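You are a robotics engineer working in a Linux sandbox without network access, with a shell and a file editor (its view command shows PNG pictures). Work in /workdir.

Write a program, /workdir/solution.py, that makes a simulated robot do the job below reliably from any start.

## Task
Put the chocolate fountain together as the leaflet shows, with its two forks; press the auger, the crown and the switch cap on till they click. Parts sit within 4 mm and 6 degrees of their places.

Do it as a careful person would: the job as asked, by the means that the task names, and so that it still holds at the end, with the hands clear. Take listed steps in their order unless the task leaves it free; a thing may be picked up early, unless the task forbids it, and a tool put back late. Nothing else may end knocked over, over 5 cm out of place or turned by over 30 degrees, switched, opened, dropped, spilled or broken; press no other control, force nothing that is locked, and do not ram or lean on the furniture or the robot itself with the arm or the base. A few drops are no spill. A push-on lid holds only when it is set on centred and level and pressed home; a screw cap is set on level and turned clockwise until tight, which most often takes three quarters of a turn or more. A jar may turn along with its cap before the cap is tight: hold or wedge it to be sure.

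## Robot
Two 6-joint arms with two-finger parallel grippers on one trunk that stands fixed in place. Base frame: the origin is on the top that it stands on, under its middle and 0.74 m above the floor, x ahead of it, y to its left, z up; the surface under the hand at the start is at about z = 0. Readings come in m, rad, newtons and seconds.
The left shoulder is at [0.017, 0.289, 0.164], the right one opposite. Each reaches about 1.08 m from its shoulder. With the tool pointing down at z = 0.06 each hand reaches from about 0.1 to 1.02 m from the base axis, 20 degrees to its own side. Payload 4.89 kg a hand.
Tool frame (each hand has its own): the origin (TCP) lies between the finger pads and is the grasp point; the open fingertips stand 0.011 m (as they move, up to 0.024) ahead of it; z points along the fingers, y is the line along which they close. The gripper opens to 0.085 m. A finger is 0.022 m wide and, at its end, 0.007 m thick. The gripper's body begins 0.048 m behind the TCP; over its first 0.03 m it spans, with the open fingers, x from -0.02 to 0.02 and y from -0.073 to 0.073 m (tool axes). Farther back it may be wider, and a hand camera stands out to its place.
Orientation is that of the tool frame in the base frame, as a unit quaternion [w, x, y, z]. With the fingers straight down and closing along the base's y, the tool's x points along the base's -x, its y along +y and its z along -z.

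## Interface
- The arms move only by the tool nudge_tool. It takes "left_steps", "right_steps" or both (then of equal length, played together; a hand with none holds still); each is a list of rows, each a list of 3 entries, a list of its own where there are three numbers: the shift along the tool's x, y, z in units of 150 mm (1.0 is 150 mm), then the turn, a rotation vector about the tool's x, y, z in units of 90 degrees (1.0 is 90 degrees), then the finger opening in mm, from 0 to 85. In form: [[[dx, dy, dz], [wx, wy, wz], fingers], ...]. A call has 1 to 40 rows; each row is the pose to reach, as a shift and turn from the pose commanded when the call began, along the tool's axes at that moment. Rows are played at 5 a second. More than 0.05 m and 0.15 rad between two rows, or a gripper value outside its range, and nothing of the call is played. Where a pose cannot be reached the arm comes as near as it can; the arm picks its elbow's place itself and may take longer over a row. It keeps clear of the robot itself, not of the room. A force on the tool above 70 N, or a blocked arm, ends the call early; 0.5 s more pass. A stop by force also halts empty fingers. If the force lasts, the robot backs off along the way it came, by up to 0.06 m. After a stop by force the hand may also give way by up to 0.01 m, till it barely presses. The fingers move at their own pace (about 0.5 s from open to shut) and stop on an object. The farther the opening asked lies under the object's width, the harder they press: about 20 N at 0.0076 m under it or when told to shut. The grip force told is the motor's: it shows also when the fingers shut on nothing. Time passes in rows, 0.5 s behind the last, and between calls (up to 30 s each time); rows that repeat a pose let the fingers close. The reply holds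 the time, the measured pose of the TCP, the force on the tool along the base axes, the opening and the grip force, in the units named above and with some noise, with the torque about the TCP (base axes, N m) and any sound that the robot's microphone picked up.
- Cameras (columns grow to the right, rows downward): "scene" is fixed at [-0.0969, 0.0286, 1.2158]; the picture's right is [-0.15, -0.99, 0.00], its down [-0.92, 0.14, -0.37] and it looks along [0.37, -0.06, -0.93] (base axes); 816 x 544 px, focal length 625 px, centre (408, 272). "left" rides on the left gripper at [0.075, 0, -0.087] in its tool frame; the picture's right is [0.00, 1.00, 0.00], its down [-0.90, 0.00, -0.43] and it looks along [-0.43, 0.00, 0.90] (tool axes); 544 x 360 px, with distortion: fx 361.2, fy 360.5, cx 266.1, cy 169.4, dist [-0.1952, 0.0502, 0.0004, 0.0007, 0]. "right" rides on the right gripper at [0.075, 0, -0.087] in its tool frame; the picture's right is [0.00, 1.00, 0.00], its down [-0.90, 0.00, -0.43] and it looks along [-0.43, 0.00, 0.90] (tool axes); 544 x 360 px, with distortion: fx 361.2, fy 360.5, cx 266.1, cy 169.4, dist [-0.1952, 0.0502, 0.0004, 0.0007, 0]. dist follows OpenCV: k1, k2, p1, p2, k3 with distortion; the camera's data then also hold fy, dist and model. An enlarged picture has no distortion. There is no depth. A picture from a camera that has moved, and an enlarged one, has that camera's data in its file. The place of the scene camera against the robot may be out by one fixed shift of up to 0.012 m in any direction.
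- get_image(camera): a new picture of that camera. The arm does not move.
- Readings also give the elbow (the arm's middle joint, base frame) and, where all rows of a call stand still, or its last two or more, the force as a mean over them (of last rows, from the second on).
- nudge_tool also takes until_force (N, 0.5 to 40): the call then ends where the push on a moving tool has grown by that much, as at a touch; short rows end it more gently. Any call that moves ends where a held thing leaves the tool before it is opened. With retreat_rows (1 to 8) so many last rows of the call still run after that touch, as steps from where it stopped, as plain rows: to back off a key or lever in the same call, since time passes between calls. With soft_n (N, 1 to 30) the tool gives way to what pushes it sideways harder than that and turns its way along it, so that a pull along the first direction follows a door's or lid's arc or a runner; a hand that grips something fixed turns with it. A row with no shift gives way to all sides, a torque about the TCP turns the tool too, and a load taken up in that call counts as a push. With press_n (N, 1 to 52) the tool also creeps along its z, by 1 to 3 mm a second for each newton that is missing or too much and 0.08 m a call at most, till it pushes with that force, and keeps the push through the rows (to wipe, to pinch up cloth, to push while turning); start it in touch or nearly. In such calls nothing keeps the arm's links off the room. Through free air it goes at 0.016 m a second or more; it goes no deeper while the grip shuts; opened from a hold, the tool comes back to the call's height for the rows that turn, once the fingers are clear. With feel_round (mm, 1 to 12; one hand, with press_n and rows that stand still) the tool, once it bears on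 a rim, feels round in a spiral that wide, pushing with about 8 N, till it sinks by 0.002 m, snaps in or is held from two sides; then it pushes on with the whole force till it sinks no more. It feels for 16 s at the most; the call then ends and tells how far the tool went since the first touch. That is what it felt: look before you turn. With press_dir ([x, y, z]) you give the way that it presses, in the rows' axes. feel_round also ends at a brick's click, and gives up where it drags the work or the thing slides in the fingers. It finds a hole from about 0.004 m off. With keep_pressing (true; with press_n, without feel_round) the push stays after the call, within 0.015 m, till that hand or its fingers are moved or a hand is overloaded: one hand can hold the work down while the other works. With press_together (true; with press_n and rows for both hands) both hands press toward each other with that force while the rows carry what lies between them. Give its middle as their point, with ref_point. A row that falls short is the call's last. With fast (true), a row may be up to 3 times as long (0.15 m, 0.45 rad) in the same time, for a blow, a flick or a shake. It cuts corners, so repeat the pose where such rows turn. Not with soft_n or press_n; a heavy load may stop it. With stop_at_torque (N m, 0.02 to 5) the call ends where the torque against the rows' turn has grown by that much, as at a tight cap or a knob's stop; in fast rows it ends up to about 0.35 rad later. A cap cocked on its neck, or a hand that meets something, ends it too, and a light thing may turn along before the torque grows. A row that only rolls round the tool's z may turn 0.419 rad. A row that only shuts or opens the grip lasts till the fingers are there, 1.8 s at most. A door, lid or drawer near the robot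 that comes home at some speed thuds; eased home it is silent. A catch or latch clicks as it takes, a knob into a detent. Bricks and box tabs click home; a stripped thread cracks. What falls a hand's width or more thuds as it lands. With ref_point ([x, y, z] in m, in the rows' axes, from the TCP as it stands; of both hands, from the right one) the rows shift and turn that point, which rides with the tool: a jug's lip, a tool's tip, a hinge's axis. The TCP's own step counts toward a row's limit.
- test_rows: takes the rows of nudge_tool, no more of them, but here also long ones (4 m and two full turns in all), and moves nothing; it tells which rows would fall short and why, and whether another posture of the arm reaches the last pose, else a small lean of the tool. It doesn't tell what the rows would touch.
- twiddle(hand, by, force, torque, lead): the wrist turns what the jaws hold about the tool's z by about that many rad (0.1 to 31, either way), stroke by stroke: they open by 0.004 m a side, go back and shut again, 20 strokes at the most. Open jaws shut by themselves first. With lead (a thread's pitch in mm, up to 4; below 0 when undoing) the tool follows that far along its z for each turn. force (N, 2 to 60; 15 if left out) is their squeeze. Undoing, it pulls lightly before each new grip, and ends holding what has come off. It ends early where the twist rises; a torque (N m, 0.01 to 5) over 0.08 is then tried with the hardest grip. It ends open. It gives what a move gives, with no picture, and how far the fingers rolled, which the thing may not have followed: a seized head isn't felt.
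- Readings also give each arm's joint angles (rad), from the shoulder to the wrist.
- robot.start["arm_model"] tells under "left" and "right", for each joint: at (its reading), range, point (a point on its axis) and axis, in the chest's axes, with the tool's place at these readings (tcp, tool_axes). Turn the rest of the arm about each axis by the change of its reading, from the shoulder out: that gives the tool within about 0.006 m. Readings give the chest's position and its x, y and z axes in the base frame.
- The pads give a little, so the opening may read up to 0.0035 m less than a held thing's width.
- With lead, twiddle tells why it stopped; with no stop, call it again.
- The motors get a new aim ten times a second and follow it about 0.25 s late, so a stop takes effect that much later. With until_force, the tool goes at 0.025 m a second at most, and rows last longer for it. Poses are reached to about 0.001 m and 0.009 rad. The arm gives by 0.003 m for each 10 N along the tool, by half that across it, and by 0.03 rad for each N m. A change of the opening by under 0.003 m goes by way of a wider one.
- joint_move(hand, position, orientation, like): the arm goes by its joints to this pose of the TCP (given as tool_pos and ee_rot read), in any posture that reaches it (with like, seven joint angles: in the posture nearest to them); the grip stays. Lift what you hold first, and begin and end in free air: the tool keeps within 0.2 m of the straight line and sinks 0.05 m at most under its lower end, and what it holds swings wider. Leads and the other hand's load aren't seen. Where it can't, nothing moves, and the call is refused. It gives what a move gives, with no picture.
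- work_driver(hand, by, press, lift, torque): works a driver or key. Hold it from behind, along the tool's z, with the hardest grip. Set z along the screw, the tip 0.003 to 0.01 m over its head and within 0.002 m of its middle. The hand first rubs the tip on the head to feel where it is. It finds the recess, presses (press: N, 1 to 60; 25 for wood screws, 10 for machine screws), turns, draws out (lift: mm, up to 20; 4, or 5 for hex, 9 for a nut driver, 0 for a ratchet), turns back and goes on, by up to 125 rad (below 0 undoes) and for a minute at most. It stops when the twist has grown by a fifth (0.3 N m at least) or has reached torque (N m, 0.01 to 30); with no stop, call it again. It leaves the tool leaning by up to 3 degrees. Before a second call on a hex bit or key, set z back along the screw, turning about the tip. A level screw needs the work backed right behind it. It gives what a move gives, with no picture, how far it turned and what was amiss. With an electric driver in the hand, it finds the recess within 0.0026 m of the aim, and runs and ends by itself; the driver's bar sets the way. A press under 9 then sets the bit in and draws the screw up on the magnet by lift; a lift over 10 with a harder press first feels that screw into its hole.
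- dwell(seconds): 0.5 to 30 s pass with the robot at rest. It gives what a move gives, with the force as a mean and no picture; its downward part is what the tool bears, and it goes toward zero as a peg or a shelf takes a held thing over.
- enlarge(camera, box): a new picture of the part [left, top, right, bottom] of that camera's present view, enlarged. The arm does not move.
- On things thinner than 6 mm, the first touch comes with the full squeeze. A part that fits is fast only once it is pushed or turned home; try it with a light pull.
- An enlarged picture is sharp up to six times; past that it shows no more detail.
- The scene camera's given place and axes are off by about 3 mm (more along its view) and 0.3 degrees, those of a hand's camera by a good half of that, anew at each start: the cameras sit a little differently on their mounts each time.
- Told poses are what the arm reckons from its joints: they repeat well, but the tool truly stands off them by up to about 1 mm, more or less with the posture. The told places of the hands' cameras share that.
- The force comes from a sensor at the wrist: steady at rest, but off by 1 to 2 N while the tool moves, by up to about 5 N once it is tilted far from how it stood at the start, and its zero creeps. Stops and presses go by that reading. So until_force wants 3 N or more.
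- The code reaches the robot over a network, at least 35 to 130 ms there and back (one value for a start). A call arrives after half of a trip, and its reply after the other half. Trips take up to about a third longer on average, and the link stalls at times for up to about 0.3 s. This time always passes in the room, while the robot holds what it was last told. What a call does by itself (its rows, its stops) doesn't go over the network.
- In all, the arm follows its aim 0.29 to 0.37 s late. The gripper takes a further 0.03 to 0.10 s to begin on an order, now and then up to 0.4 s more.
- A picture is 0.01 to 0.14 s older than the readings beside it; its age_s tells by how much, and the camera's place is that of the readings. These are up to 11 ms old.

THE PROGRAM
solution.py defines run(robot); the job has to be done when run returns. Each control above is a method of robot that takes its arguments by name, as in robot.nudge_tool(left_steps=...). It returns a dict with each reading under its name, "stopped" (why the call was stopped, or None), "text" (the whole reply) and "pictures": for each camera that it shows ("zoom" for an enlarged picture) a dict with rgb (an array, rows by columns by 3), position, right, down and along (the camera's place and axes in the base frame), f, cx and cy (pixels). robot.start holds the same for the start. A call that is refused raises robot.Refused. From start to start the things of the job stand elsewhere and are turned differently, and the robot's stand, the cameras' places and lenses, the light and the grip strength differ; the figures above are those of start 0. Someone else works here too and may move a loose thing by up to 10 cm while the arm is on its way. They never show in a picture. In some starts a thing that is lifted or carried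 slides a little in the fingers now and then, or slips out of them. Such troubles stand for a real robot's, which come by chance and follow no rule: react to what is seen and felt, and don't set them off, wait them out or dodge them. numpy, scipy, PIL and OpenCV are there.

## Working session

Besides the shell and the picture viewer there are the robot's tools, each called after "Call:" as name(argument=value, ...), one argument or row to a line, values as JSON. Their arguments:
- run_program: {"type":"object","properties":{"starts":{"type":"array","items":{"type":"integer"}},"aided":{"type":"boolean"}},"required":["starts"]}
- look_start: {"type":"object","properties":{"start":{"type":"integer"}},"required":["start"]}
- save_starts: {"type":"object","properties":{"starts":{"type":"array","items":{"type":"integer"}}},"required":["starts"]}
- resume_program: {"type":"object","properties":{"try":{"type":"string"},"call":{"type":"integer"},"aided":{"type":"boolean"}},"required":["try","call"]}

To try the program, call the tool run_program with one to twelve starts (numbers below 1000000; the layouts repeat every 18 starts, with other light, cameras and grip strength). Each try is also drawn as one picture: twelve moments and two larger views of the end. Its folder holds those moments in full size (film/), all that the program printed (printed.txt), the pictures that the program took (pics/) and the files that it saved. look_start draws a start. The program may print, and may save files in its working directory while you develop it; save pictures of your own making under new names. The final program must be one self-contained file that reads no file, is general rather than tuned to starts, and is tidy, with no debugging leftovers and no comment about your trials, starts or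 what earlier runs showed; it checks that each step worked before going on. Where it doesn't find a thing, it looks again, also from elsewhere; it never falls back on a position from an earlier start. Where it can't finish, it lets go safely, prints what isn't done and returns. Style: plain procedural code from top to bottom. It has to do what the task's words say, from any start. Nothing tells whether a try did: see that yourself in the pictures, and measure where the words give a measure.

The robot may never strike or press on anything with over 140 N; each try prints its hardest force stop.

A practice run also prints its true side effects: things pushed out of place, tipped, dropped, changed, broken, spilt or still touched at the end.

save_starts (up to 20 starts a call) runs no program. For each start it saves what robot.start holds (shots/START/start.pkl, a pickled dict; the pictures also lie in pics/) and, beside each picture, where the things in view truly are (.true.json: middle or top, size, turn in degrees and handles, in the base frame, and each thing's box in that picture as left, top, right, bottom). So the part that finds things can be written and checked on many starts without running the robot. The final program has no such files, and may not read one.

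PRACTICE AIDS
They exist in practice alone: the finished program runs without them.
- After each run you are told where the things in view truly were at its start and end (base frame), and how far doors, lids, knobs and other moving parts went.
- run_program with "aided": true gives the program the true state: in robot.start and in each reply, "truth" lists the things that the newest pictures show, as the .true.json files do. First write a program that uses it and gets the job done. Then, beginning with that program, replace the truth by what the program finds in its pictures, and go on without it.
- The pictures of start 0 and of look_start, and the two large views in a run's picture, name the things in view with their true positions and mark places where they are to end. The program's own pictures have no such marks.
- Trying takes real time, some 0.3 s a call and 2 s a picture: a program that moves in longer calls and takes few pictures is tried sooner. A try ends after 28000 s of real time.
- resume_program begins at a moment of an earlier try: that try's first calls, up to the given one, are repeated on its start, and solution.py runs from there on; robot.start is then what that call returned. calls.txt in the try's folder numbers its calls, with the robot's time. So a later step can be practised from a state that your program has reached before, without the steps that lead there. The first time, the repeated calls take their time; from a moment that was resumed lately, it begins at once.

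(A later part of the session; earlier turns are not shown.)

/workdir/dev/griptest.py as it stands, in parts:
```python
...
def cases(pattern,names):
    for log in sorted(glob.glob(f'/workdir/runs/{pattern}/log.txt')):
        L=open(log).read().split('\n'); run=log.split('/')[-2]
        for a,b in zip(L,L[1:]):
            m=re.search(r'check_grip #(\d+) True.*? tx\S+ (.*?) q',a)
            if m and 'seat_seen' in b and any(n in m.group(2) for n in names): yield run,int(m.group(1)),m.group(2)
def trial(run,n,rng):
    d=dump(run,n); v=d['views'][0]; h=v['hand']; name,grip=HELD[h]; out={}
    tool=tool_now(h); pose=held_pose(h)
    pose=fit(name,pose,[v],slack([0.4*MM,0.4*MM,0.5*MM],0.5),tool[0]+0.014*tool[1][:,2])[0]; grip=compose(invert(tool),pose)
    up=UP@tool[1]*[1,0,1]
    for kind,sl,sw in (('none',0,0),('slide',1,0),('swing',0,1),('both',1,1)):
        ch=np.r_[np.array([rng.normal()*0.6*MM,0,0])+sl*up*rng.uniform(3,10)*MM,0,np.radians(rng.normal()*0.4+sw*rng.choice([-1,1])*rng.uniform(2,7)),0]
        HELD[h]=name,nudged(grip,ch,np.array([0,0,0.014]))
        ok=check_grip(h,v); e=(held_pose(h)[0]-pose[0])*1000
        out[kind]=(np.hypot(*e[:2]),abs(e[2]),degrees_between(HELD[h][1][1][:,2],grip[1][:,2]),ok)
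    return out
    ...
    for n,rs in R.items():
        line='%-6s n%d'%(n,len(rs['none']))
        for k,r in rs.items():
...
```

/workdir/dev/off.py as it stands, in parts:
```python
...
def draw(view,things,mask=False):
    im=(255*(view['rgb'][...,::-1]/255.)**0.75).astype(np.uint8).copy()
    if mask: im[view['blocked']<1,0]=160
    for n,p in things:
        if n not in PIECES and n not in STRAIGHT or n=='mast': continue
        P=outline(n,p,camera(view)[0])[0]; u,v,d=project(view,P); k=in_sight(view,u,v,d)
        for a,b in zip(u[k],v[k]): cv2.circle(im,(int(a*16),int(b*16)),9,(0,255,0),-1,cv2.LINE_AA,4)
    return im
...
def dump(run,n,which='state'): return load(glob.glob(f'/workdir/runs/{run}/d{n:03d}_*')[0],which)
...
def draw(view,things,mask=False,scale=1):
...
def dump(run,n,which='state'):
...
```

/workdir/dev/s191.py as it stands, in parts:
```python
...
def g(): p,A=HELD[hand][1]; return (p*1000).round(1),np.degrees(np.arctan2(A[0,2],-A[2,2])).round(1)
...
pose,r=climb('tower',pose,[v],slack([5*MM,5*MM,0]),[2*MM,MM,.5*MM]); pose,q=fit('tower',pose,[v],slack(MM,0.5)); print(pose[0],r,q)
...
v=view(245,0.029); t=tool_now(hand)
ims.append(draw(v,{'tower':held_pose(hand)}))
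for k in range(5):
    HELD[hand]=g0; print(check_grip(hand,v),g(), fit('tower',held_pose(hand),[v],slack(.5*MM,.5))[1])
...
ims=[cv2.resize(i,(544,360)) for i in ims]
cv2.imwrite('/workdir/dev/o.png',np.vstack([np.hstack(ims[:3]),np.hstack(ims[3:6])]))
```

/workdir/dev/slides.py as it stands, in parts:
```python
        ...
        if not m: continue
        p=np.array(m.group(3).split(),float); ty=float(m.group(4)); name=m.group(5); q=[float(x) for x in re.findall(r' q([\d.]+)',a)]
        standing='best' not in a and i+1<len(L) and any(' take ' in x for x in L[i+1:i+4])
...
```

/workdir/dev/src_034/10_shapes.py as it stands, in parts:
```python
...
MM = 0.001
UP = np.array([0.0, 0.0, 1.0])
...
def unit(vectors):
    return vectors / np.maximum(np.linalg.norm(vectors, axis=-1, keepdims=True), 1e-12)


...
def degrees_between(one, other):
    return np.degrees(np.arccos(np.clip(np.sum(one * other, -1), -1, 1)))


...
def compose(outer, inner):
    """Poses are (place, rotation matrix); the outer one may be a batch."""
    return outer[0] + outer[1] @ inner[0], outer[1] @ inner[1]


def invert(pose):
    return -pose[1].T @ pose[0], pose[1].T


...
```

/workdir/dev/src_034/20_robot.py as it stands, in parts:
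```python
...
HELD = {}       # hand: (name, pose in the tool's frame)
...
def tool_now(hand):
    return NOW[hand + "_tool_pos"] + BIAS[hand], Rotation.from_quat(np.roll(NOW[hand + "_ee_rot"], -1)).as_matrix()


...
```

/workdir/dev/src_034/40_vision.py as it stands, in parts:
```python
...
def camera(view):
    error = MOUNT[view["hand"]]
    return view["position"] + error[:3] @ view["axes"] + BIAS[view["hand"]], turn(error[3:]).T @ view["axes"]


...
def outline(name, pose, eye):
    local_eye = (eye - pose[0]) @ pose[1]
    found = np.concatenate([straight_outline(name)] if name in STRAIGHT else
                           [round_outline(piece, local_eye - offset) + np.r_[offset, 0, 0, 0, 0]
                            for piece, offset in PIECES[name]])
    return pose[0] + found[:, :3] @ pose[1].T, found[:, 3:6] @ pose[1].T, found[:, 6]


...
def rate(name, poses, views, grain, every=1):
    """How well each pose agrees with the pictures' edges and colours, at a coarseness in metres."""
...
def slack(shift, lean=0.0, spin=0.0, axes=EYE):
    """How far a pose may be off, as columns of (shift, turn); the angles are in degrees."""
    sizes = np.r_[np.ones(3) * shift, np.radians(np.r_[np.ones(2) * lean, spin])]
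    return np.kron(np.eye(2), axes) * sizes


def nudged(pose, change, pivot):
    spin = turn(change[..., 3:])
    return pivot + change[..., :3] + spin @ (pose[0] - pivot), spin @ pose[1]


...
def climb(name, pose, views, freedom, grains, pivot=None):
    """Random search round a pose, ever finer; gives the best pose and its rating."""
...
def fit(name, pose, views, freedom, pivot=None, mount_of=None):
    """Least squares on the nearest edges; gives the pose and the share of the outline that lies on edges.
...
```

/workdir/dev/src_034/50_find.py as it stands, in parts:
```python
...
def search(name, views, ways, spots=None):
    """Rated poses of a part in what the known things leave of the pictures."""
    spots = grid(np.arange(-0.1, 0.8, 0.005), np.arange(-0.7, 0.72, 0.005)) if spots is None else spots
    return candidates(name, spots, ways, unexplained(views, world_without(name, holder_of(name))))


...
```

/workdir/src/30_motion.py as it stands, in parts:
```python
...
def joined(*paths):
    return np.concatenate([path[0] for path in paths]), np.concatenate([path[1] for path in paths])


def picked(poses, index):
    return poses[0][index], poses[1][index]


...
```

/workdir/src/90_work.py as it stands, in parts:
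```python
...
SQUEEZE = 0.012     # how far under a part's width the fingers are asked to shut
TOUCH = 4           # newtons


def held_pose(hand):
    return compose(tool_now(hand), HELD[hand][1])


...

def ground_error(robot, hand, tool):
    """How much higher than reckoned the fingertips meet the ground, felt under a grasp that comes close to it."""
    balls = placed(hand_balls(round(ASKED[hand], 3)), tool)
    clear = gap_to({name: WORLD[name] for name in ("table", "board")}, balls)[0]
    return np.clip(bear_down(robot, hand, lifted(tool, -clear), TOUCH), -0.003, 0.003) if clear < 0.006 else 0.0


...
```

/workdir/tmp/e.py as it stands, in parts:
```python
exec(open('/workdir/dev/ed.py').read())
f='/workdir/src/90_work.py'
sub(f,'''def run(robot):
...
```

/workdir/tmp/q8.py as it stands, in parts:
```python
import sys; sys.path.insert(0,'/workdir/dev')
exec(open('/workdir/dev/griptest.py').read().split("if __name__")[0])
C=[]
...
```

```bash
cd /workdir; cat > dev/s191b.py <<'E'
src=open('/workdir/dev/s191.py').read()
exec(src[:src.index('ims.append(draw(v,{\'tower\':held_pose(hand)}))')])
ims=[]
p0=held_pose(hand); pinch=t[0]+0.014*t[1][:,2]
G=np.array(list(product(np.arange(-12,13,2)*MM,np.arange(-8,37,2)*MM,np.radians(np.arange(-50,51,2.5)))))
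ch=np.c_[G[:,:1]*t[1][:,0]+G[:,1:2]*t[1][:,2],G[:,2:]*t[1][:,1]]
t0=time.time(); poses=nudged(p0,ch,pinch); r=rate('tower',poses,[v],1.0*MM); print(time.time()-t0)
near=slack([.5*MM,.5*MM,1.5*MM])+slack(0,[.5,.7],0,t[1])
for sw in np.arange(-10,50,5):
    k=np.argmax(np.where(abs(np.degrees(G[:,2])-sw)<2.6,r,-9)); p,q=fit('tower',picked(poses,k),[v],near,pinch)
    HELD[hand]='tower',compose(invert(t),p)
    print(sw,G[k,:2]*1000,'r%.2f q%.2f r%.2f'%(r[k],q,rate('tower',picked(p,None),[v],0.7*MM)[0]),g(),'W %.1f'%outline('tower',p,camera(v)[0])[2].sum())
for sw in np.arange(-50,-10,5):
    k=np.argmax(np.where(abs(np.degrees(G[:,2])-sw)<2.6,r,-9)); p,q=fit('tower',picked(poses,k),[v],near,pinch)
    HELD[hand]='tower',compose(invert(t),p)
    print(sw,G[k,:2]*1000,'r%.2f q%.2f r%.2f'%(r[k],q,rate('tower',picked(p,None),[v],0.7*MM)[0]),g(),'W %.1f'%outline('tower',p,camera(v)[0])[2].sum())
    if sw in(-40,-20,-15): ims.append(draw(v,{'tower':p},scale=2.5)[200:800,400:950])
cv2.imwrite('/workdir/dev/o.png',np.hstack(ims))
E
python3 dev/s191b.py right
```

```text
[0.4492 0.2902 0.1181] 0.31267403087458406
[0.4488 0.2893 0.0163] 0.3309136752615897 0.7882127574166732
(array([  0.6,   0.1, 101.8]), np.float64(0.3))
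0.08973336219787598
-10 [-6. 30.] r0.28 q0.45 r0.34 (array([-26.4,   0.3, 130.1]), np.float64(13.7)) W 8.2
-5 [ 6. 22.] r0.28 q0.36 r0.26 (array([ -5.9,  -0.1, 123. ]), np.float64(8.5)) W 8.3
0 [12. 20.] r0.24 q0.33 r0.18 (array([  9.4,  -0.5, 121.1]), np.float64(2.3)) W 8.3
5 [12. 28.] r0.21 q0.34 r0.22 (array([ 17.7,   0.3, 129.7]), np.float64(-2.7)) W 8.5
10 [ 4. 36.] r0.21 q0.32 r0.18 (array([ 24.3,   0.5, 134.8]), np.float64(-12.5)) W 8.5
15 [ 6. 34.] r0.23 q0.27 r0.17 (array([ 30.2,  -0.2, 132.8]), np.float64(-15.0)) W 8.4
20 [ 6. 36.] r0.21 q0.24 r0.19 (array([ 36.1,  -0.4, 132.7]), np.float64(-19.5)) W 8.3
25 [10. 32.] r0.19 q0.23 r0.20 (array([ 44.9,  -0. , 126.7]), np.float64(-22.6)) W 8.3
30 [ 6. 36.] r0.17 q0.25 r0.18 (array([ 47. ,  -0.3, 127.6]), np.float64(-27.2)) W 8.2
35 [10. 34.] r0.14 q0.23 r0.13 (array([ 56.9,   0.4, 121.6]), np.float64(-31.9)) W 8.1
40 [12. 28.] r0.18 q0.30 r0.19 (array([ 72.4,  -0.3, 105. ]), np.float64(-42.5)) W 7.8
45 [10. 30.] r0.21 q0.19 r0.18 (array([ 74.9,  -0.2, 103.6]), np.float64(-47.1)) W 5.3
-50 [-8. 24.] r0.18 q0.35 r0.19 (array([-72.2,  -0.5,  97.4]), np.float64(47.6)) W 7.9
-45 [-12.  16.] r0.21 q0.36 r0.24 (array([-70.1,   0.3,  95.2]), np.float64(42.5)) W 7.3
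-40 [-12.  14.] r0.36 q0.34 r0.35 (array([-64.7,   0. ,  99. ]), np.float64(37.4)) W 5.5
-35 [-12.  16.] r0.38 q0.44 r0.26 (array([-61.6,   0. , 104.2]), np.float64(34.7)) W 5.5
-30 [-12.  24.] r0.34 q0.44 r0.34 (array([-53.5,   0.4, 115.4]), np.float64(28.6)) W 7.4
-25 [-12.  24.] r0.34 q0.44 r0.34 (array([-53.5,   0.4, 115.4]), np.float64(28.6)) W 7.4
-20 [-4. 24.] r0.42 q0.47 r0.46 (array([-30.5,  -0.6, 122.2]), np.float64(18.3)) W 7.9
-15 [-4. 24.] r0.42 q0.47 r0.46 (array([-30.5,  -0.6, 122.2]), np.float64(18.3)) W 7.9
```

View /workdir/dev/o.png

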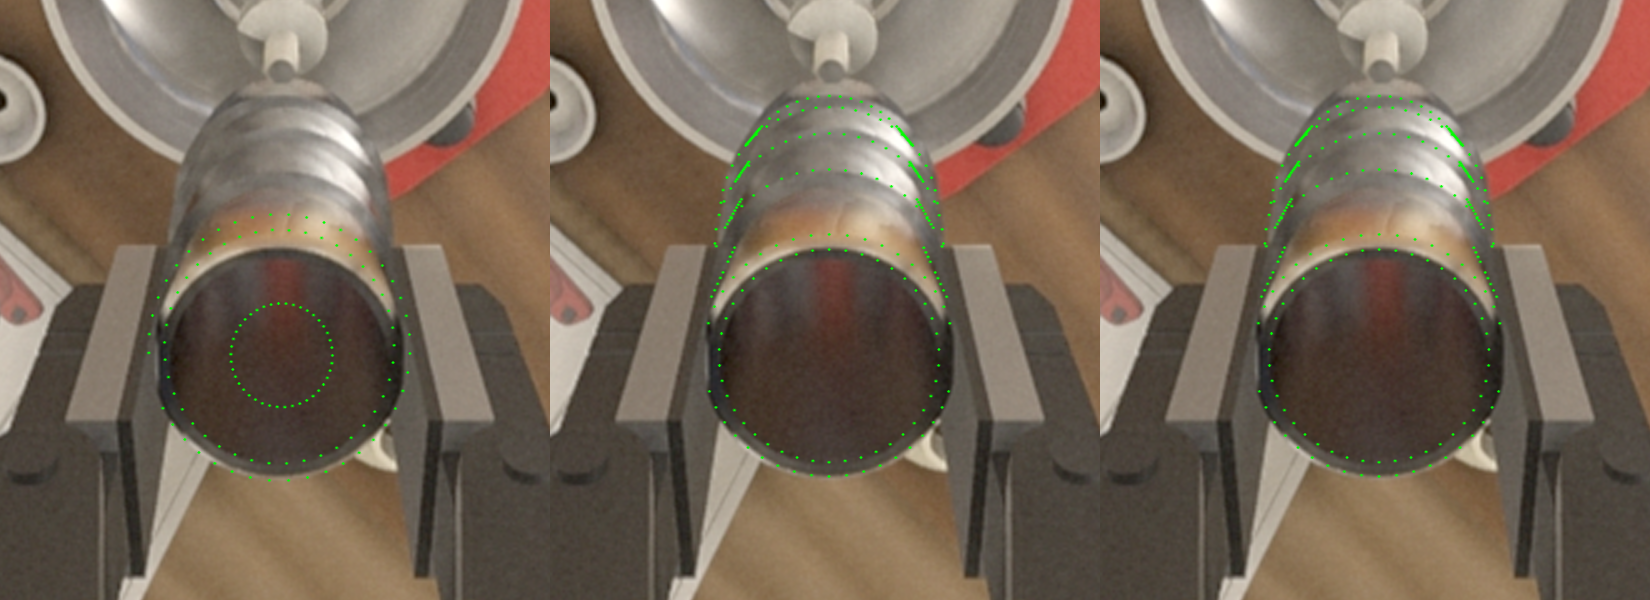

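```bash
cd /workdir; cat > dev/patch_far.py <<'E'
SLIDES = np.array(list(product(np.arange(-14, 15, 2) * MM, np.arange(-14, 37, 2) * MM, np.radians(np.arange(-50, 51, 2.5)))))


def slid_far(name, pose, view, pinch, closing):
    """The best of all poses into which a part may have sunk and swung between pads that close along this line."""
    level = unit(np.cross(closing, UP))
    across, sink, swing = SLIDES.T[..., None]
    poses = nudged(pose, np.c_[across * level + sink * np.cross(closing, level), swing * closing], pinch)
    return picked(poses, np.argmax(rate(name, poses, [view], MM) - 0.06 * abs(swing[:, 0])))


def check_grip(hand, view, standing=False):
    name, tool, pose = HELD[hand][0], tool_now(hand), held_pose(hand)
    pinch = pose[0] + pose[1][:, 2] * ((tool[0] + 0.014 * tool[1][:, 2] - pose[0]) @ pose[1][:, 2])
    starts, wide = [(pose, 0.0)], slack([3 * MM, 0.3 * MM, 3 * MM], [0.3, 5], 0, tool[1])
    for start in [pose] if standing else [pose, slid_far(name, pose, view, pinch, tool[1][:, 1])]:
        starts.append((climb(name, start, [view], wide, [1.5 * MM, MM, MM, 0.5 * MM], pinch)[0], 0.12))
    for sink, swing in [] if standing else product(np.arange(-6, 13, 3) * MM, np.radians(np.linspace(-7.5, 7.5, 7))):
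        doubt = 0.03 + 3 * abs(sink) + 0.35 * abs(swing)
        starts.append((nudged(pose, np.r_[-sink * UP, swing * tool[1][:, 1]], pinch), doubt))
    near = slack([MM, MM, 0.1 * MM] if standing else [0.5 * MM, 0.5 * MM, 1.5 * MM]) + slack(0, [0.5, 0.7], 0, tool[1])
    fits = [(*fit(name, start, [view], near, pinch), doubt) for start, doubt in starts]
    pose, quality, _ = max(fits, key=lambda entry: entry[1] - entry[2])
    if max(entry[1] for entry in fits) > 0.27:
        HELD[hand] = name, compose(invert(tool), pose)
        return True
    return quality == 0
E
cat > dev/griptest2.py <<'E'
src=open('/workdir/dev/griptest.py').read()
exec(src[:src.index('def trial')])
def trial(run,n,rng):
    d=dump(run,n); v=d['views'][0]; h=v['hand']; name,grip=HELD[h]; out={}
    tool=tool_now(h); pose=held_pose(h)
    pose=fit(name,pose,[v],slack([0.4*MM,0.4*MM,0.5*MM],0.5),tool[0]+0.014*tool[1][:,2])[0]; grip=compose(invert(tool),pose)
    up=UP@tool[1]*[1,0,1]
    for kind,sl,sw in (('none',(0,0),(0,0)),('both',(3,10),(2,7)),('far',(10,30),(0,25)),('swung',(0,8),(15,45))):
        ch=np.r_[np.array([rng.normal()*0.6*MM,0,0])+up*rng.uniform(*sl)*MM,0,np.radians(rng.normal()*0.4+rng.choice([-1,1])*rng.uniform(*sw)),0]
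        HELD[h]=name,nudged(grip,ch,np.array([0,0,0.014]))
        ok=check_grip(h,v); e=(held_pose(h)[0]-pose[0])*1000
        out[kind]=(np.hypot(*e[:2]),abs(e[2]),degrees_between(HELD[h][1][1][:,2],grip[1][:,2]),ok)
    return out
R=collections.defaultdict(lambda: collections.defaultdict(list)); rng=np.random.default_rng(0)
for run,n,name in cases(sys.argv[1],sys.argv[2:] or ['']):
    for k,v in trial(run,n,rng).items(): R[name.split()[-1]][k].append(v)
for n,rs in R.items():
    line='%-6s n%d'%(n,len(rs['none']))
    for k,r in rs.items():
        r=np.array(r); line+=' | %s xy%.1f/%.1f bad%.2f wild%.2f'%(k,np.median(r[:,0]),np.percentile(r[:,0],90),((r[:,0]>2.5)|(r[:,1]>3)|(r[:,3]==0)).mean(),((r[:,2]>6)&(r[:,3]>0)).mean())
    print(line,flush=True)
E
python3 - <<'E'
import numpy as np
c=np.array([0,1.,0]);UP=np.array([0,0,1.]);l=np.cross(c,UP);print(l,np.cross(c,l))
E
export OMP_NUM_THREADS=1 OPENBLAS_NUM_THREADS=1
(time python3 dev/griptest2.py '033*' > dev/g_old.txt 2>&1) 2>&1 | grep real &
(time PATCH=dev/patch_far.py python3 dev/griptest2.py '033*' > dev/g_new.txt 2>&1) 2>&1 | grep real; wait; cat dev/g_old.txt; echo; cat dev/g_new.txt
```

```text
[1. 0. 0.] [ 0.  0. -1.]
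real	0m0.630s
real	0m0.644s
```

```bash
cd /workdir; for r in 024 025 026 027 028 029 030 031 032 033; do echo $r $(ls runs/${r}_*/log.txt 2>/dev/null | wc -l); done
export OMP_NUM_THREADS=1 OPENBLAS_NUM_THREADS=1
(time python3 dev/griptest2.py '032*' > dev/g_old.txt 2>&1) 2>&1 | grep real &
(time PATCH=dev/patch_far.py python3 dev/griptest2.py '032*' > dev/g_new.txt 2>&1) 2>&1 | grep real; wait; cat dev/g_old.txt; echo; cat dev/g_new.txt
```

```text
024 12
025 0
026 12
027 12
028 0
029 0
030 0
031 8
032 12
033 0
real	9m2.386s
Still running in the background as job /tmp/bash_jobs.1000/6a3c4e96df25 (pid 14034).
```

```bash
cd /workdir; cat dev/g_old.txt; echo; cat dev/g_new.txt
```

```text
cap    n12 | none xy0.4/0.8 bad0.00 wild0.00 | both xy0.6/1.2 bad0.00 wild0.00 | far xy1.1/1.5 bad0.67 wild0.58 | swung xy4.3/9.9 bad0.83 wild1.00
basin  n12 | none xy0.0/0.0 bad0.00 wild0.00 | both xy0.0/0.1 bad0.00 wild0.00 | far xy0.0/5.8 bad0.17 wild0.00 | swung xy0.0/0.1 bad0.00 wild0.00
auger  n12 | none xy0.2/0.4 bad0.00 wild0.00 | both xy0.2/0.6 bad0.00 wild0.00 | far xy3.0/13.7 bad0.92 wild0.17 | swung xy31.9/66.0 bad0.92 wild0.75
tower  n13 | none xy0.2/0.4 bad0.00 wild0.00 | both xy0.2/0.3 bad0.00 wild0.00 | far xy12.9/18.0 bad0.85 wild0.31 | swung xy2.1/55.9 bad0.46 wild0.38
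tier   n36 | none xy0.0/0.0 bad0.00 wild0.00 | both xy0.1/0.1 bad0.00 wild0.00 | far xy0.0/0.1 bad0.08 wild0.06 | swung xy0.0/3.3 bad0.11 wild0.11
crown  n12 | none xy0.2/0.4 bad0.00 wild0.00 | both xy0.3/0.7 bad0.00 wild0.00 | far xy0.5/3.0 bad0.17 wild0.17 | swung xy0.9/4.2 bad0.33 wild0.33
fork   n24 | none xy0.2/0.9 bad0.00 wild0.00 | both xy0.7/2.0 bad0.00 wild0.00 | far xy9.0/45.1 bad0.83 wild0.33 | swung xy52.1/58.9 bad0.96 wild0.88

cap    n12 | none xy0.4/0.8 bad0.00 wild0.00 | both xy0.6/1.2 bad0.00 wild0.00 | far xy1.3/7.8 bad0.67 wild0.58 | swung xy3.0/7.2 bad0.83 wild1.00
basin  n12 | none xy0.0/0.0 bad0.00 wild0.00 | both xy0.0/0.1 bad0.00 wild0.00 | far xy0.0/0.1 bad0.00 wild0.00 | swung xy0.0/0.1 bad0.00 wild0.00
auger  n12 | none xy0.2/0.4 bad0.00 wild0.00 | both xy0.2/0.6 bad0.00 wild0.00 | far xy2.3/43.9 bad0.92 wild0.17 | swung xy2.4/64.6 bad0.83 wild0.33
tower  n13 | none xy0.2/0.4 bad0.00 wild0.00 | both xy0.2/0.3 bad0.00 wild0.00 | far xy0.1/1.0 bad0.08 wild0.00 | swung xy0.2/13.6 bad0.23 wild0.08
tier   n36 | none xy0.0/0.0 bad0.00 wild0.00 | both xy0.1/0.1 bad0.00 wild0.00 | far xy0.0/0.1 bad0.06 wild0.06 | swung xy0.0/0.0 bad0.06 wild0.06
crown  n12 | none xy0.2/0.4 bad0.00 wild0.00 | both xy0.3/0.7 bad0.00 wild0.00 | far xy0.4/0.6 bad0.00 wild0.00 | swung xy0.5/3.6 bad0.17 wild0.17
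fork   n24 | none xy0.2/0.9 bad0.00 wild0.00 | both xy0.7/2.0 bad0.04 wild0.04 | far xy2.7/56.1 bad0.71 wild0.38 | swung xy1.5/57.2 bad0.71 wild0.38
```

```bash
cd /workdir; export OMP_NUM_THREADS=1 OPENBLAS_NUM_THREADS=1
sed "s#^P=#exec(open('/workdir/dev/patch_far.py').read())\nP=#" dev/s191.py > dev/s191c.py; python3 dev/s191c.py right | sed -n 4,8p
cat > dev/griptest3.py <<'E'
# how often the far start beats the true pose, and by how much
src=open('/workdir/dev/griptest.py').read()
exec(src[:src.index('def trial')])
rng=np.random.default_rng(0); R=collections.defaultdict(list)
for run,n,name in cases(sys.argv[1],sys.argv[2:] or ['']):
    d=dump(run,n); v=d['views'][0]; h=v['hand']; tool=tool_now(h); pose=held_pose(h)
    pinch = pose[0] + pose[1][:, 2] * ((tool[0] + 0.014 * tool[1][:, 2] - pose[0]) @ pose[1][:, 2])
    near=slack([0.5 * MM, 0.5 * MM, 1.5 * MM]) + slack(0, [0.5, 0.7], 0, tool[1]); wide=slack([3 * MM, 0.3 * MM, 3 * MM], [0.3, 5], 0, tool[1])
    p0,q0=fit(name,pose,[v],near,pinch)
    for k in range(2):
        st=nudged(pose,np.r_[rng.uniform(0,8)*MM*UP,np.radians(rng.uniform(-7,7))*tool[1][:,1]],pinch)
        p,q=fit(name,climb(name,slid_far(name,st,v,pinch,tool[1][:,1]),[v],wide,[1.5*MM,MM,MM,.5*MM],pinch)[0],[v],near,pinch)
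        a=degrees_between(p[1][:,2],p0[1][:,2]); e=np.linalg.norm(p[0]-p0[0])*1000
        R[name.split()[-1]].append((a>4 or e>4,q-q0))
        if (a>4 or e>4) and q>q0-0.05: print(run,n,name,'true q%.2f r%.2f false q%.2f r%.2f angle %.0f off %.0f'%(q0,rate(name,picked(p0,None),[v],.7*MM)[0],q,rate(name,picked(p,None),[v],.7*MM)[0],a,e),flush=True)
for n,r in R.items(): r=np.array(r,float); print(n,len(r),'false %.2f'%r[:,0].mean(),'worst %.2f'%(r[r[:,0]>0,1].max() if r[:,0].any() else -9))
E
PATCH=dev/patch_far.py python3 dev/griptest3.py '032*' > dev/g1.txt 2>&1 &
PATCH=dev/patch_far.py python3 dev/griptest3.py '02[67]*' fork auger cap crown tower > dev/g2.txt 2>&1; wait; cat dev/g1.txt dev/g2.txt
```

```text
True (array([-30.5,  -0.4, 121.9]), np.float64(18.4)) 0.4796176262820472
True (array([-30.3,  -0.2, 121.7]), np.float64(18.4)) 0.4839343408220065
True (array([-30.3,  -0.3, 121.7]), np.float64(18.4)) 0.482600130701735
True (array([-30.3,  -0.3, 121.7]), np.float64(18.4)) 0.4830332514004752
True (array([-30.3,  -0.3, 121.6]), np.float64(18.4)) 0.4825656580963008
032_start162 71 green fork true q0.71 r0.53 false q0.71 r0.58 angle 3 off 9
032_start163 69 green fork true q0.84 r0.55 false q0.83 r0.55 angle 2 off 5
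032_start164 71 yellow fork true q0.75 r0.65 false q0.72 r0.60 angle 3 off 11
032_start164 71 yellow fork true q0.75 r0.65 false q0.77 r0.66 angle 1 off 5
032_start165 71 yellow fork true q0.84 r0.65 false q0.82 r0.64 angle 2 off 7
032_start169 71 yellow fork true q0.87 r0.59 false q0.83 r0.58 angle 2 off 8
032_start170 8 cap true q0.80 r0.47 false q0.77 r0.63 angle 36 off 8
032_start172 69 green fork true q0.79 r0.53 false q0.83 r0.61 angle 31 off 59
032_start173 78 yellow fork true q0.80 r0.60 false q0.79 r0.61 angle 2 off 4
032_start185 8 cap true q0.78 r0.47 false q0.74 r0.50 angle 23 off 6
032_start185 73 green fork true q0.78 r0.54 false q0.76 r0.59 angle 3 off 7
cap 24 false 1.00 worst -0.03
basin 24 false 0.00 worst -9.00
auger 24 false 1.00 worst -0.17
tower 26 false 0.42 worst -0.28
tier 72 false 0.01 worst -0.21
crown 24 false 0.25 worst -0.27
fork 48 false 0.50 worst 0.04
026_start141 81 green fork true q0.77 r0.56 false q0.72 r0.58 angle 3 off 9
026_start142 69 green fork true q0.79 r0.59 false q0.75 r0.59 angle 2 off 4
026_start143 71 yellow fork true q0.79 r0.59 false q0.77 r0.59 angle 6 off 21
026_start144 69 green fork true q0.81 r0.60 false q0.80 r0.63 angle 2 off 4
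026_start145 69 green fork true q0.84 r0.59 false q0.80 r0.59 angle 3 off 9
026_start146 64 green fork true q0.77 r0.58 false q0.75 r0.61 angle 2 off 5
026_start148 78 yellow fork true q0.82 r0.65 false q0.77 r0.65 angle 2 off 5
026_start149 73 green fork true q0.80 r0.58 false q0.76 r0.59 angle 2 off 7
026_start150 83 yellow fork true q0.82 r0.51 false q0.80 r0.54 angle 5 off 11
026_start151 64 green fork true q0.74 r0.58 false q0.72 r0.59 angle 2 off 5
026_start151 71 yellow fork true q0.83 r0.57 false q0.82 r0.58 angle 1 off 5
027_start153 64 green fork true q0.77 r0.52 false q0.77 r0.55 angle 2 off 5
027_start154 8 cap true q0.82 r0.47 false q0.83 r0.49 angle 7 off 1
027_start154 71 green fork true q0.81 r0.61 false q0.77 r0.64 angle 2 off 5
027_start155 69 green fork true q0.70 r0.52 false q0.74 r0.53 angle 1 off 4
027_start156 78 yellow fork true q0.76 r0.57 false q0.83 r0.59 angle 2 off 5
027_start156 78 yellow fork true q0.76 r0.57 false q0.74 r0.55 angle 7 off 17
027_start157 71 green fork true q0.77 r0.52 false q0.74 r0.53 angle 3 off 7
027_start157 71 green fork true q0.77 r0.52 false q0.74 r0.52 angle 3 off 7
027_start158 8 cap true q0.80 r0.49 false q0.76 r0.53 angle 24 off 6
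027_start159 69 green fork true q0.74 r0.58 false q0.73 r0.60 angle 2 off 7
027_start159 69 green fork true q0.74 r0.58 false q0.71 r0.61 angle 2 off 4
027_start161 69 green fork true q0.71 r0.57 false q0.68 r0.57 angle 2 off 5
027_start161 76 yellow fork true q0.75 r0.62 false q0.73 r0.64 angle 1 off 4
027_start161 76 yellow fork true q0.75 r0.62 false q0.78 r0.65 angle 4 off 11
027_start166 74 green fork true q0.77 r0.57 false q0.73 r0.57 angle 3 off 10
027_start166 81 yellow fork true q0.76 r0.64 false q0.74 r0.67 angle 2 off 6
027_start167 73 green fork true q0.73 r0.55 false q0.74 r0.58 angle 5 off 13
027_start167 73 green fork true q0.73 r0.55 false q0.73 r0.59 angle 4 off 12
027_start167 80 yellow fork true q0.77 r0.49 false q0.73 r0.53 angle 3 off 10
027_start167 80 yellow fork true q0.77 r0.49 false q0.73 r0.54 angle 2 off 5
cap 48 false 0.96 worst 0.00
auger 48 false 0.96 worst -0.15
tower 50 false 0.12 worst -0.32
crown 48 false 0.42 worst -0.21
fork 96 false 0.74 worst 0.07
```

```bash
cd /workdir; export OMP_NUM_THREADS=1 OPENBLAS_NUM_THREADS=1
python3 - <<'E'
p='/workdir/src/90_work.py'; s=open(p).read()
a=s.index('def check_grip'); b=s.index('def ground_error')
new='''def slid_far(name, pose, view, pinch, closing):
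    """The best of all poses into which a part may have sunk and swung between pads that close along a line."""
    level = unit(np.cross(closing, UP))
    across, sink, swing = SLIDES.T[..., None]
    poses = nudged(pose, np.c_[across * level + sink * np.cross(closing, level), swing * closing], pinch)
    return picked(poses, np.argmax(rate(name, poses, [view], MM) - 0.06 * abs(swing[:, 0])))


def check_grip(hand, view, standing=False):
    """Measures how the part sits in the fingers, where it may have sunk or swung unless it still stands.

    The further a fit lies from what was known, the better it has to be."""
    name, tool, pose = HELD[hand][0], tool_now(hand), held_pose(hand)
    pinch = pose[0] + pose[1][:, 2] * ((tool[0] + 0.014 * tool[1][:, 2] - pose[0]) @ pose[1][:, 2])
    wide, grains = slack([3 * MM, 0.3 * MM, 3 * MM], [0.3, 5], 0, tool[1]), [1.5 * MM, MM, MM, 0.5 * MM]
    starts = [(pose, 0.0), (climb(name, pose, [view], wide, grains, pinch)[0], 0.12)]
    for sink, swing in [] if standing else product(np.arange(-6, 13, 3) * MM, np.radians(np.linspace(-7.5, 7.5, 7))):
        doubt = 0.03 + 3 * abs(sink) + 0.35 * abs(swing)
        starts.append((nudged(pose, np.r_[-sink * UP, swing * tool[1][:, 1]], pinch), doubt))
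    near = slack([MM, MM, 0.1 * MM] if standing else [0.5 * MM, 0.5 * MM, 1.5 * MM]) + slack(0, [0.5, 0.7], 0, tool[1])
    fits = [(*fit(name, start, [view], near, pinch), doubt) for start, doubt in starts]
    if not standing and max(entry[1] for entry in fits) < 0.65:
        far = climb(name, slid_far(name, pose, view, pinch, tool[1][:, 1]), [view], wide, grains, pinch)[0]
        fits.append((*fit(name, far, [view], near, pinch), 0.12))
    pose, quality, _ = max(fits, key=lambda entry: entry[1] - entry[2])
    if max(entry[1] for entry in fits) > 0.27:
        HELD[hand] = name, compose(invert(tool), pose)
        return True
    return quality == 0


'''
s=s[:a]+new+s[b:]
s=s.replace('''TOUCH = 4           # newtons
''','''TOUCH = 4           # newtons

# How a part may move between the pads: across, down and by a swing.
SLIDES = np.array(list(product(range(-14, 15, 2), range(-14, 37, 2), np.arange(-50, 51, 2.5)))) * [MM, MM, np.pi / 180]
''')
open(p,'w').write(s)
E
awk 'length>120' src/*.py; python3 dev/s191.py right | sed -n 4,8p
python3 dev/griptest2.py '032*' fork auger cap > dev/g1.txt 2>&1 &
python3 dev/griptest2.py '032*' tower tier crown basin > dev/g2.txt 2>&1; wait; cat dev/g1.txt dev/g2.txt
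```

```text
True (array([-30.5,  -0.4, 121.9]), np.float64(18.4)) 0.4796176262820472
True (array([-30.3,  -0.2, 121.7]), np.float64(18.4)) 0.4839343408220065
True (array([-30.3,  -0.3, 121.7]), np.float64(18.4)) 0.482600130701735
True (array([-30.3,  -0.3, 121.7]), np.float64(18.4)) 0.4830332514004752
True (array([-30.3,  -0.3, 121.6]), np.float64(18.4)) 0.4825656580963008
cap    n12 | none xy0.3/0.6 bad0.00 wild0.00 | both xy0.6/0.9 bad0.00 wild0.00 | far xy1.1/2.8 bad0.75 wild0.67 | swung xy2.4/8.0 bad1.00 wild1.00
auger  n12 | none xy0.2/0.6 bad0.00 wild0.00 | both xy0.2/0.6 bad0.00 wild0.00 | far xy2.9/48.7 bad1.00 wild0.25 | swung xy49.3/71.3 bad1.00 wild0.75
fork   n24 | none xy0.4/0.7 bad0.00 wild0.00 | both xy0.8/1.8 bad0.08 wild0.00 | far xy5.9/52.9 bad0.88 wild0.33 | swung xy30.0/56.9 bad0.79 wild0.54
basin  n12 | none xy0.0/0.1 bad0.00 wild0.00 | both xy0.1/0.1 bad0.00 wild0.00 | far xy0.0/0.2 bad0.00 wild0.00 | swung xy0.0/0.1 bad0.00 wild0.00
tower  n13 | none xy0.2/0.3 bad0.00 wild0.00 | both xy0.2/0.3 bad0.00 wild0.00 | far xy0.2/0.7 bad0.08 wild0.08 | swung xy0.3/34.5 bad0.38 wild0.31
tier   n36 | none xy0.0/0.0 bad0.00 wild0.00 | both xy0.1/0.1 bad0.00 wild0.00 | far xy0.0/0.1 bad0.00 wild0.00 | swung xy0.0/0.1 bad0.00 wild0.00
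crown  n12 | none xy0.2/0.5 bad0.00 wild0.00 | both xy0.3/0.8 bad0.00 wild0.00 | far xy0.3/0.6 bad0.00 wild0.00 | swung xy0.4/0.6 bad0.00 wild0.00
```

```bash
cd /workdir; export OMP_NUM_THREADS=1 OPENBLAS_NUM_THREADS=1
python3 - <<'E'
p='/workdir/src/90_work.py'; s=open(p).read()
a=s.index('def slid_far'); b=s.index('def ground_error')
new='''def slid_far(name, pose, view, pinch, axes):
    """The best of all poses into which a part may have sunk and swung between the pads of a tool with these axes."""
    closing, (across, sink, swing) = axes[:, 1], SLIDES.T[..., None]
    level = unit(np.cross(closing, UP))
    poses = nudged(pose, np.c_[across * level + sink * np.cross(closing, level), swing * closing], pinch)
    best = picked(poses, np.argmax(rate(name, poses, [view], MM) - 0.06 * abs(swing[:, 0])))
    return climb(name, best, [view], slack([2 * MM, 0.3 * MM, 2 * MM], [0.3, 3], 0, axes), [MM, 0.5 * MM], pinch)[0]


def check_grip(hand, view, standing=False):
    """Measures how the part sits in the fingers, where it may have sunk or swung unless it still stands.

    The further a fit lies from what was known, the better it has to be."""
    name, tool, pose = HELD[hand][0], tool_now(hand), held_pose(hand)
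    pinch = pose[0] + pose[1][:, 2] * ((tool[0] + 0.014 * tool[1][:, 2] - pose[0]) @ pose[1][:, 2])
    starts = [(pose, 0.0)]
    for shift, swing in ((3 * MM, 5), (9 * MM, 18))[:1 if standing else 2]:
        wide = slack([shift, 0.3 * MM, shift], [0.3, swing], 0, tool[1])
        starts.append((climb(name, pose, [view], wide, [shift / 2, shift / 3, MM, 0.5 * MM], pinch)[0], 0.12))
    for sink, swing in [] if standing else product(np.arange(-6, 13, 3) * MM, np.radians(np.linspace(-7.5, 7.5, 7))):
        doubt = 0.03 + 3 * abs(sink) + 0.35 * abs(swing)
        starts.append((nudged(pose, np.r_[-sink * UP, swing * tool[1][:, 1]], pinch), doubt))
    near = slack([MM, MM, 0.1 * MM] if standing else [0.5 * MM, 0.5 * MM, 1.5 * MM]) + slack(0, [0.5, 0.7], 0, tool[1])
    fits = [(*fit(name, start, [view], near, pinch), doubt) for start, doubt in starts]
    best, quality, _ = max(fits, key=lambda entry: entry[1] - entry[2])
    believed = max(entry[1] for entry in fits) > 0.27
    if 0 < quality < 0.65 and not standing:
        far, far_quality = fit(name, slid_far(name, pose, view, pinch, tool[1]), [view], near, pinch)
        ratings = rate(name, joined(picked(best, None), picked(far, None)), [view], 0.7 * MM)
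        if far_quality > 0.35 and far_quality + ratings[1] > quality + ratings[0] + 0.05:
            best, believed = far, True
    if believed:
        HELD[hand] = name, compose(invert(tool), best)
    return believed or quality == 0


'''
s=s[:a]+new+s[b:]
open(p,'w').write(s)
s=open('/workdir/dev/src_034/90_work.py').read()
open('/workdir/dev/patch_old.py','w').write(s[s.index('def check_grip'):s.index('def ground_error')])
E
awk 'length>120' src/*.py; sed -i 's/range(5):/range(12):/' dev/s191.py; python3 dev/s191.py right | sed -n 4,15p
cat > dev/realgrips.py <<'E'
# replays logged grip checks from their earlier state, and compares with the logged result
src=open('/workdir/dev/griptest.py').read()
exec(src[:src.index('def trial')])
count=far=0; _sf=slid_far
def slid_far(*a):
    global far; far+=1; return _sf(*a)
for log in sorted(sum((glob.glob(f'/workdir/runs/{p}/log.txt') for p in sys.argv[1:]),[])):
    run=log.split('/')[-2]
    for a in open(log):
        m=re.search(r'check_grip #(\d+) (True|False).* best ',a)
        if not m: continue
        q=[float(x) for x in re.findall(r' q([\d.]+)',a)]
        if q[0]>=0.65: continue
        n=int(m.group(1)); d=dump(run,n); h=d['views'][0]['hand']; logged=HELD[h][1]
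        d=dump(run,n,'before'); f0=far; ok=check_grip(h,d['views'][0]); count+=1
        e=np.linalg.norm(HELD[h][1][0]-logged[0])*1000; an=degrees_between(HELD[h][1][1][:,2],logged[1][:,2])
        if e>2.5 or an>3 or not ok: print(run,n,HELD[h][0],ok,'off %.1f angle %.1f'%(e,an),q,'far' if far>f0 else '',flush=True)
print(count,'checked;',far,'searched far')
E
python3 dev/realgrips.py '02[0346]*' > dev/g1.txt 2>&1 &
python3 dev/realgrips.py '027*' '03*' '019*' '013_start4[58]' > dev/g2.txt 2>&1; wait; cat dev/g1.txt dev/g2.txt
```

```text
True (array([-30.4,  -0.5, 121.7]), np.float64(18.4)) 0.4805101124695561
True (array([-30.5,  -0.5, 121.9]), np.float64(18.4)) 0.47749851502767515
True (array([-30.4,  -0.5, 121.8]), np.float64(18.4)) 0.4804722105015448
True (array([-30.5,  -0.4, 121.9]), np.float64(18.4)) 0.4811680590699835
True (array([-26.9,   0.2, 124.9]), np.float64(15.8)) 0.6284844437889812
True (array([-27. ,   0.2, 125.4]), np.float64(15.7)) 0.6283222420051061
True (array([-30.4,  -0.5, 121.8]), np.float64(18.4)) 0.4796753348282136
True (array([-30.3,  -0.4, 121.6]), np.float64(18.4)) 0.48212973447642093
True (array([-26.9,   0.2, 125. ]), np.float64(15.7)) 0.63031823723139
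True (array([-30.1,  -0.6, 121.3]), np.float64(18.4)) 0.4761932566672689
True (array([-30. ,  -0.4, 121.4]), np.float64(18.3)) 0.48247155236554623
True (array([-30.1,  -0.6, 121.3]), np.float64(18.4)) 0.4773732200150413
79 checked; 68 searched far
031_start143 49 yellow fork True off 3.9 angle 1.3 [0.43, 0.74, 0.74, 0.69] 
031_start160 71 yellow fork True off 13.8 angle 8.2 [0.37, 0.79, 0.61, 0.69] 
57 checked; 47 searched far
```

```bash
cd /workdir; cat src/*.py > solution.py; python3 -m py_compile solution.py && rm -rf __pycache__; python3 -m pyflakes solution.py 2>/dev/null; diff <(cat dev/src_034/*.py) solution.py; md5sum solution.py; cp -r src dev/src_035
```

```text
1761a1762,1764
> # How a part may move between the pads: across, down and by a swing.
> SLIDES = np.array(list(product(range(-14, 15, 2), range(-14, 37, 2), np.arange(-50, 51, 2.5)))) * [MM, MM, np.pi / 180]
> 
1803a1807,1815
> def slid_far(name, pose, view, pinch, axes):
>     """The best of all poses into which a part may have sunk and swung between the pads of a tool with these axes."""
>     closing, (across, sink, swing) = axes[:, 1], SLIDES.T[..., None]
>     level = unit(np.cross(closing, UP))
>     poses = nudged(pose, np.c_[across * level + sink * np.cross(closing, level), swing * closing], pinch)
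>     best = picked(poses, np.argmax(rate(name, poses, [view], MM) - 0.06 * abs(swing[:, 0])))
>     return climb(name, best, [view], slack([2 * MM, 0.3 * MM, 2 * MM], [0.3, 3], 0, axes), [MM, 0.5 * MM], pinch)[0]
> 
> 
1819,1823c1831,1840
<     pose, quality, _ = max(fits, key=lambda entry: entry[1] - entry[2])
<     if max(entry[1] for entry in fits) > 0.27:
<         HELD[hand] = name, compose(invert(tool), pose)
<         return True
<     return quality == 0
---
>     best, quality, _ = max(fits, key=lambda entry: entry[1] - entry[2])
>     believed = max(entry[1] for entry in fits) > 0.27
>     if 0 < quality < 0.65 and not standing:
>         far, far_quality = fit(name, slid_far(name, pose, view, pinch, tool[1]), [view], near, pinch)
>         ratings = rate(name, joined(picked(best, None), picked(far, None)), [view], 0.7 * MM)
>         if far_quality > 0.35 and far_quality + ratings[1] > quality + ratings[0] + 0.05:
>             best, believed = far, True
>     if believed:
>         HELD[hand] = name, compose(invert(tool), best)
>     return believed or quality == 0
80ef1b7a0d9141d84081089698e32607  solution.py
```

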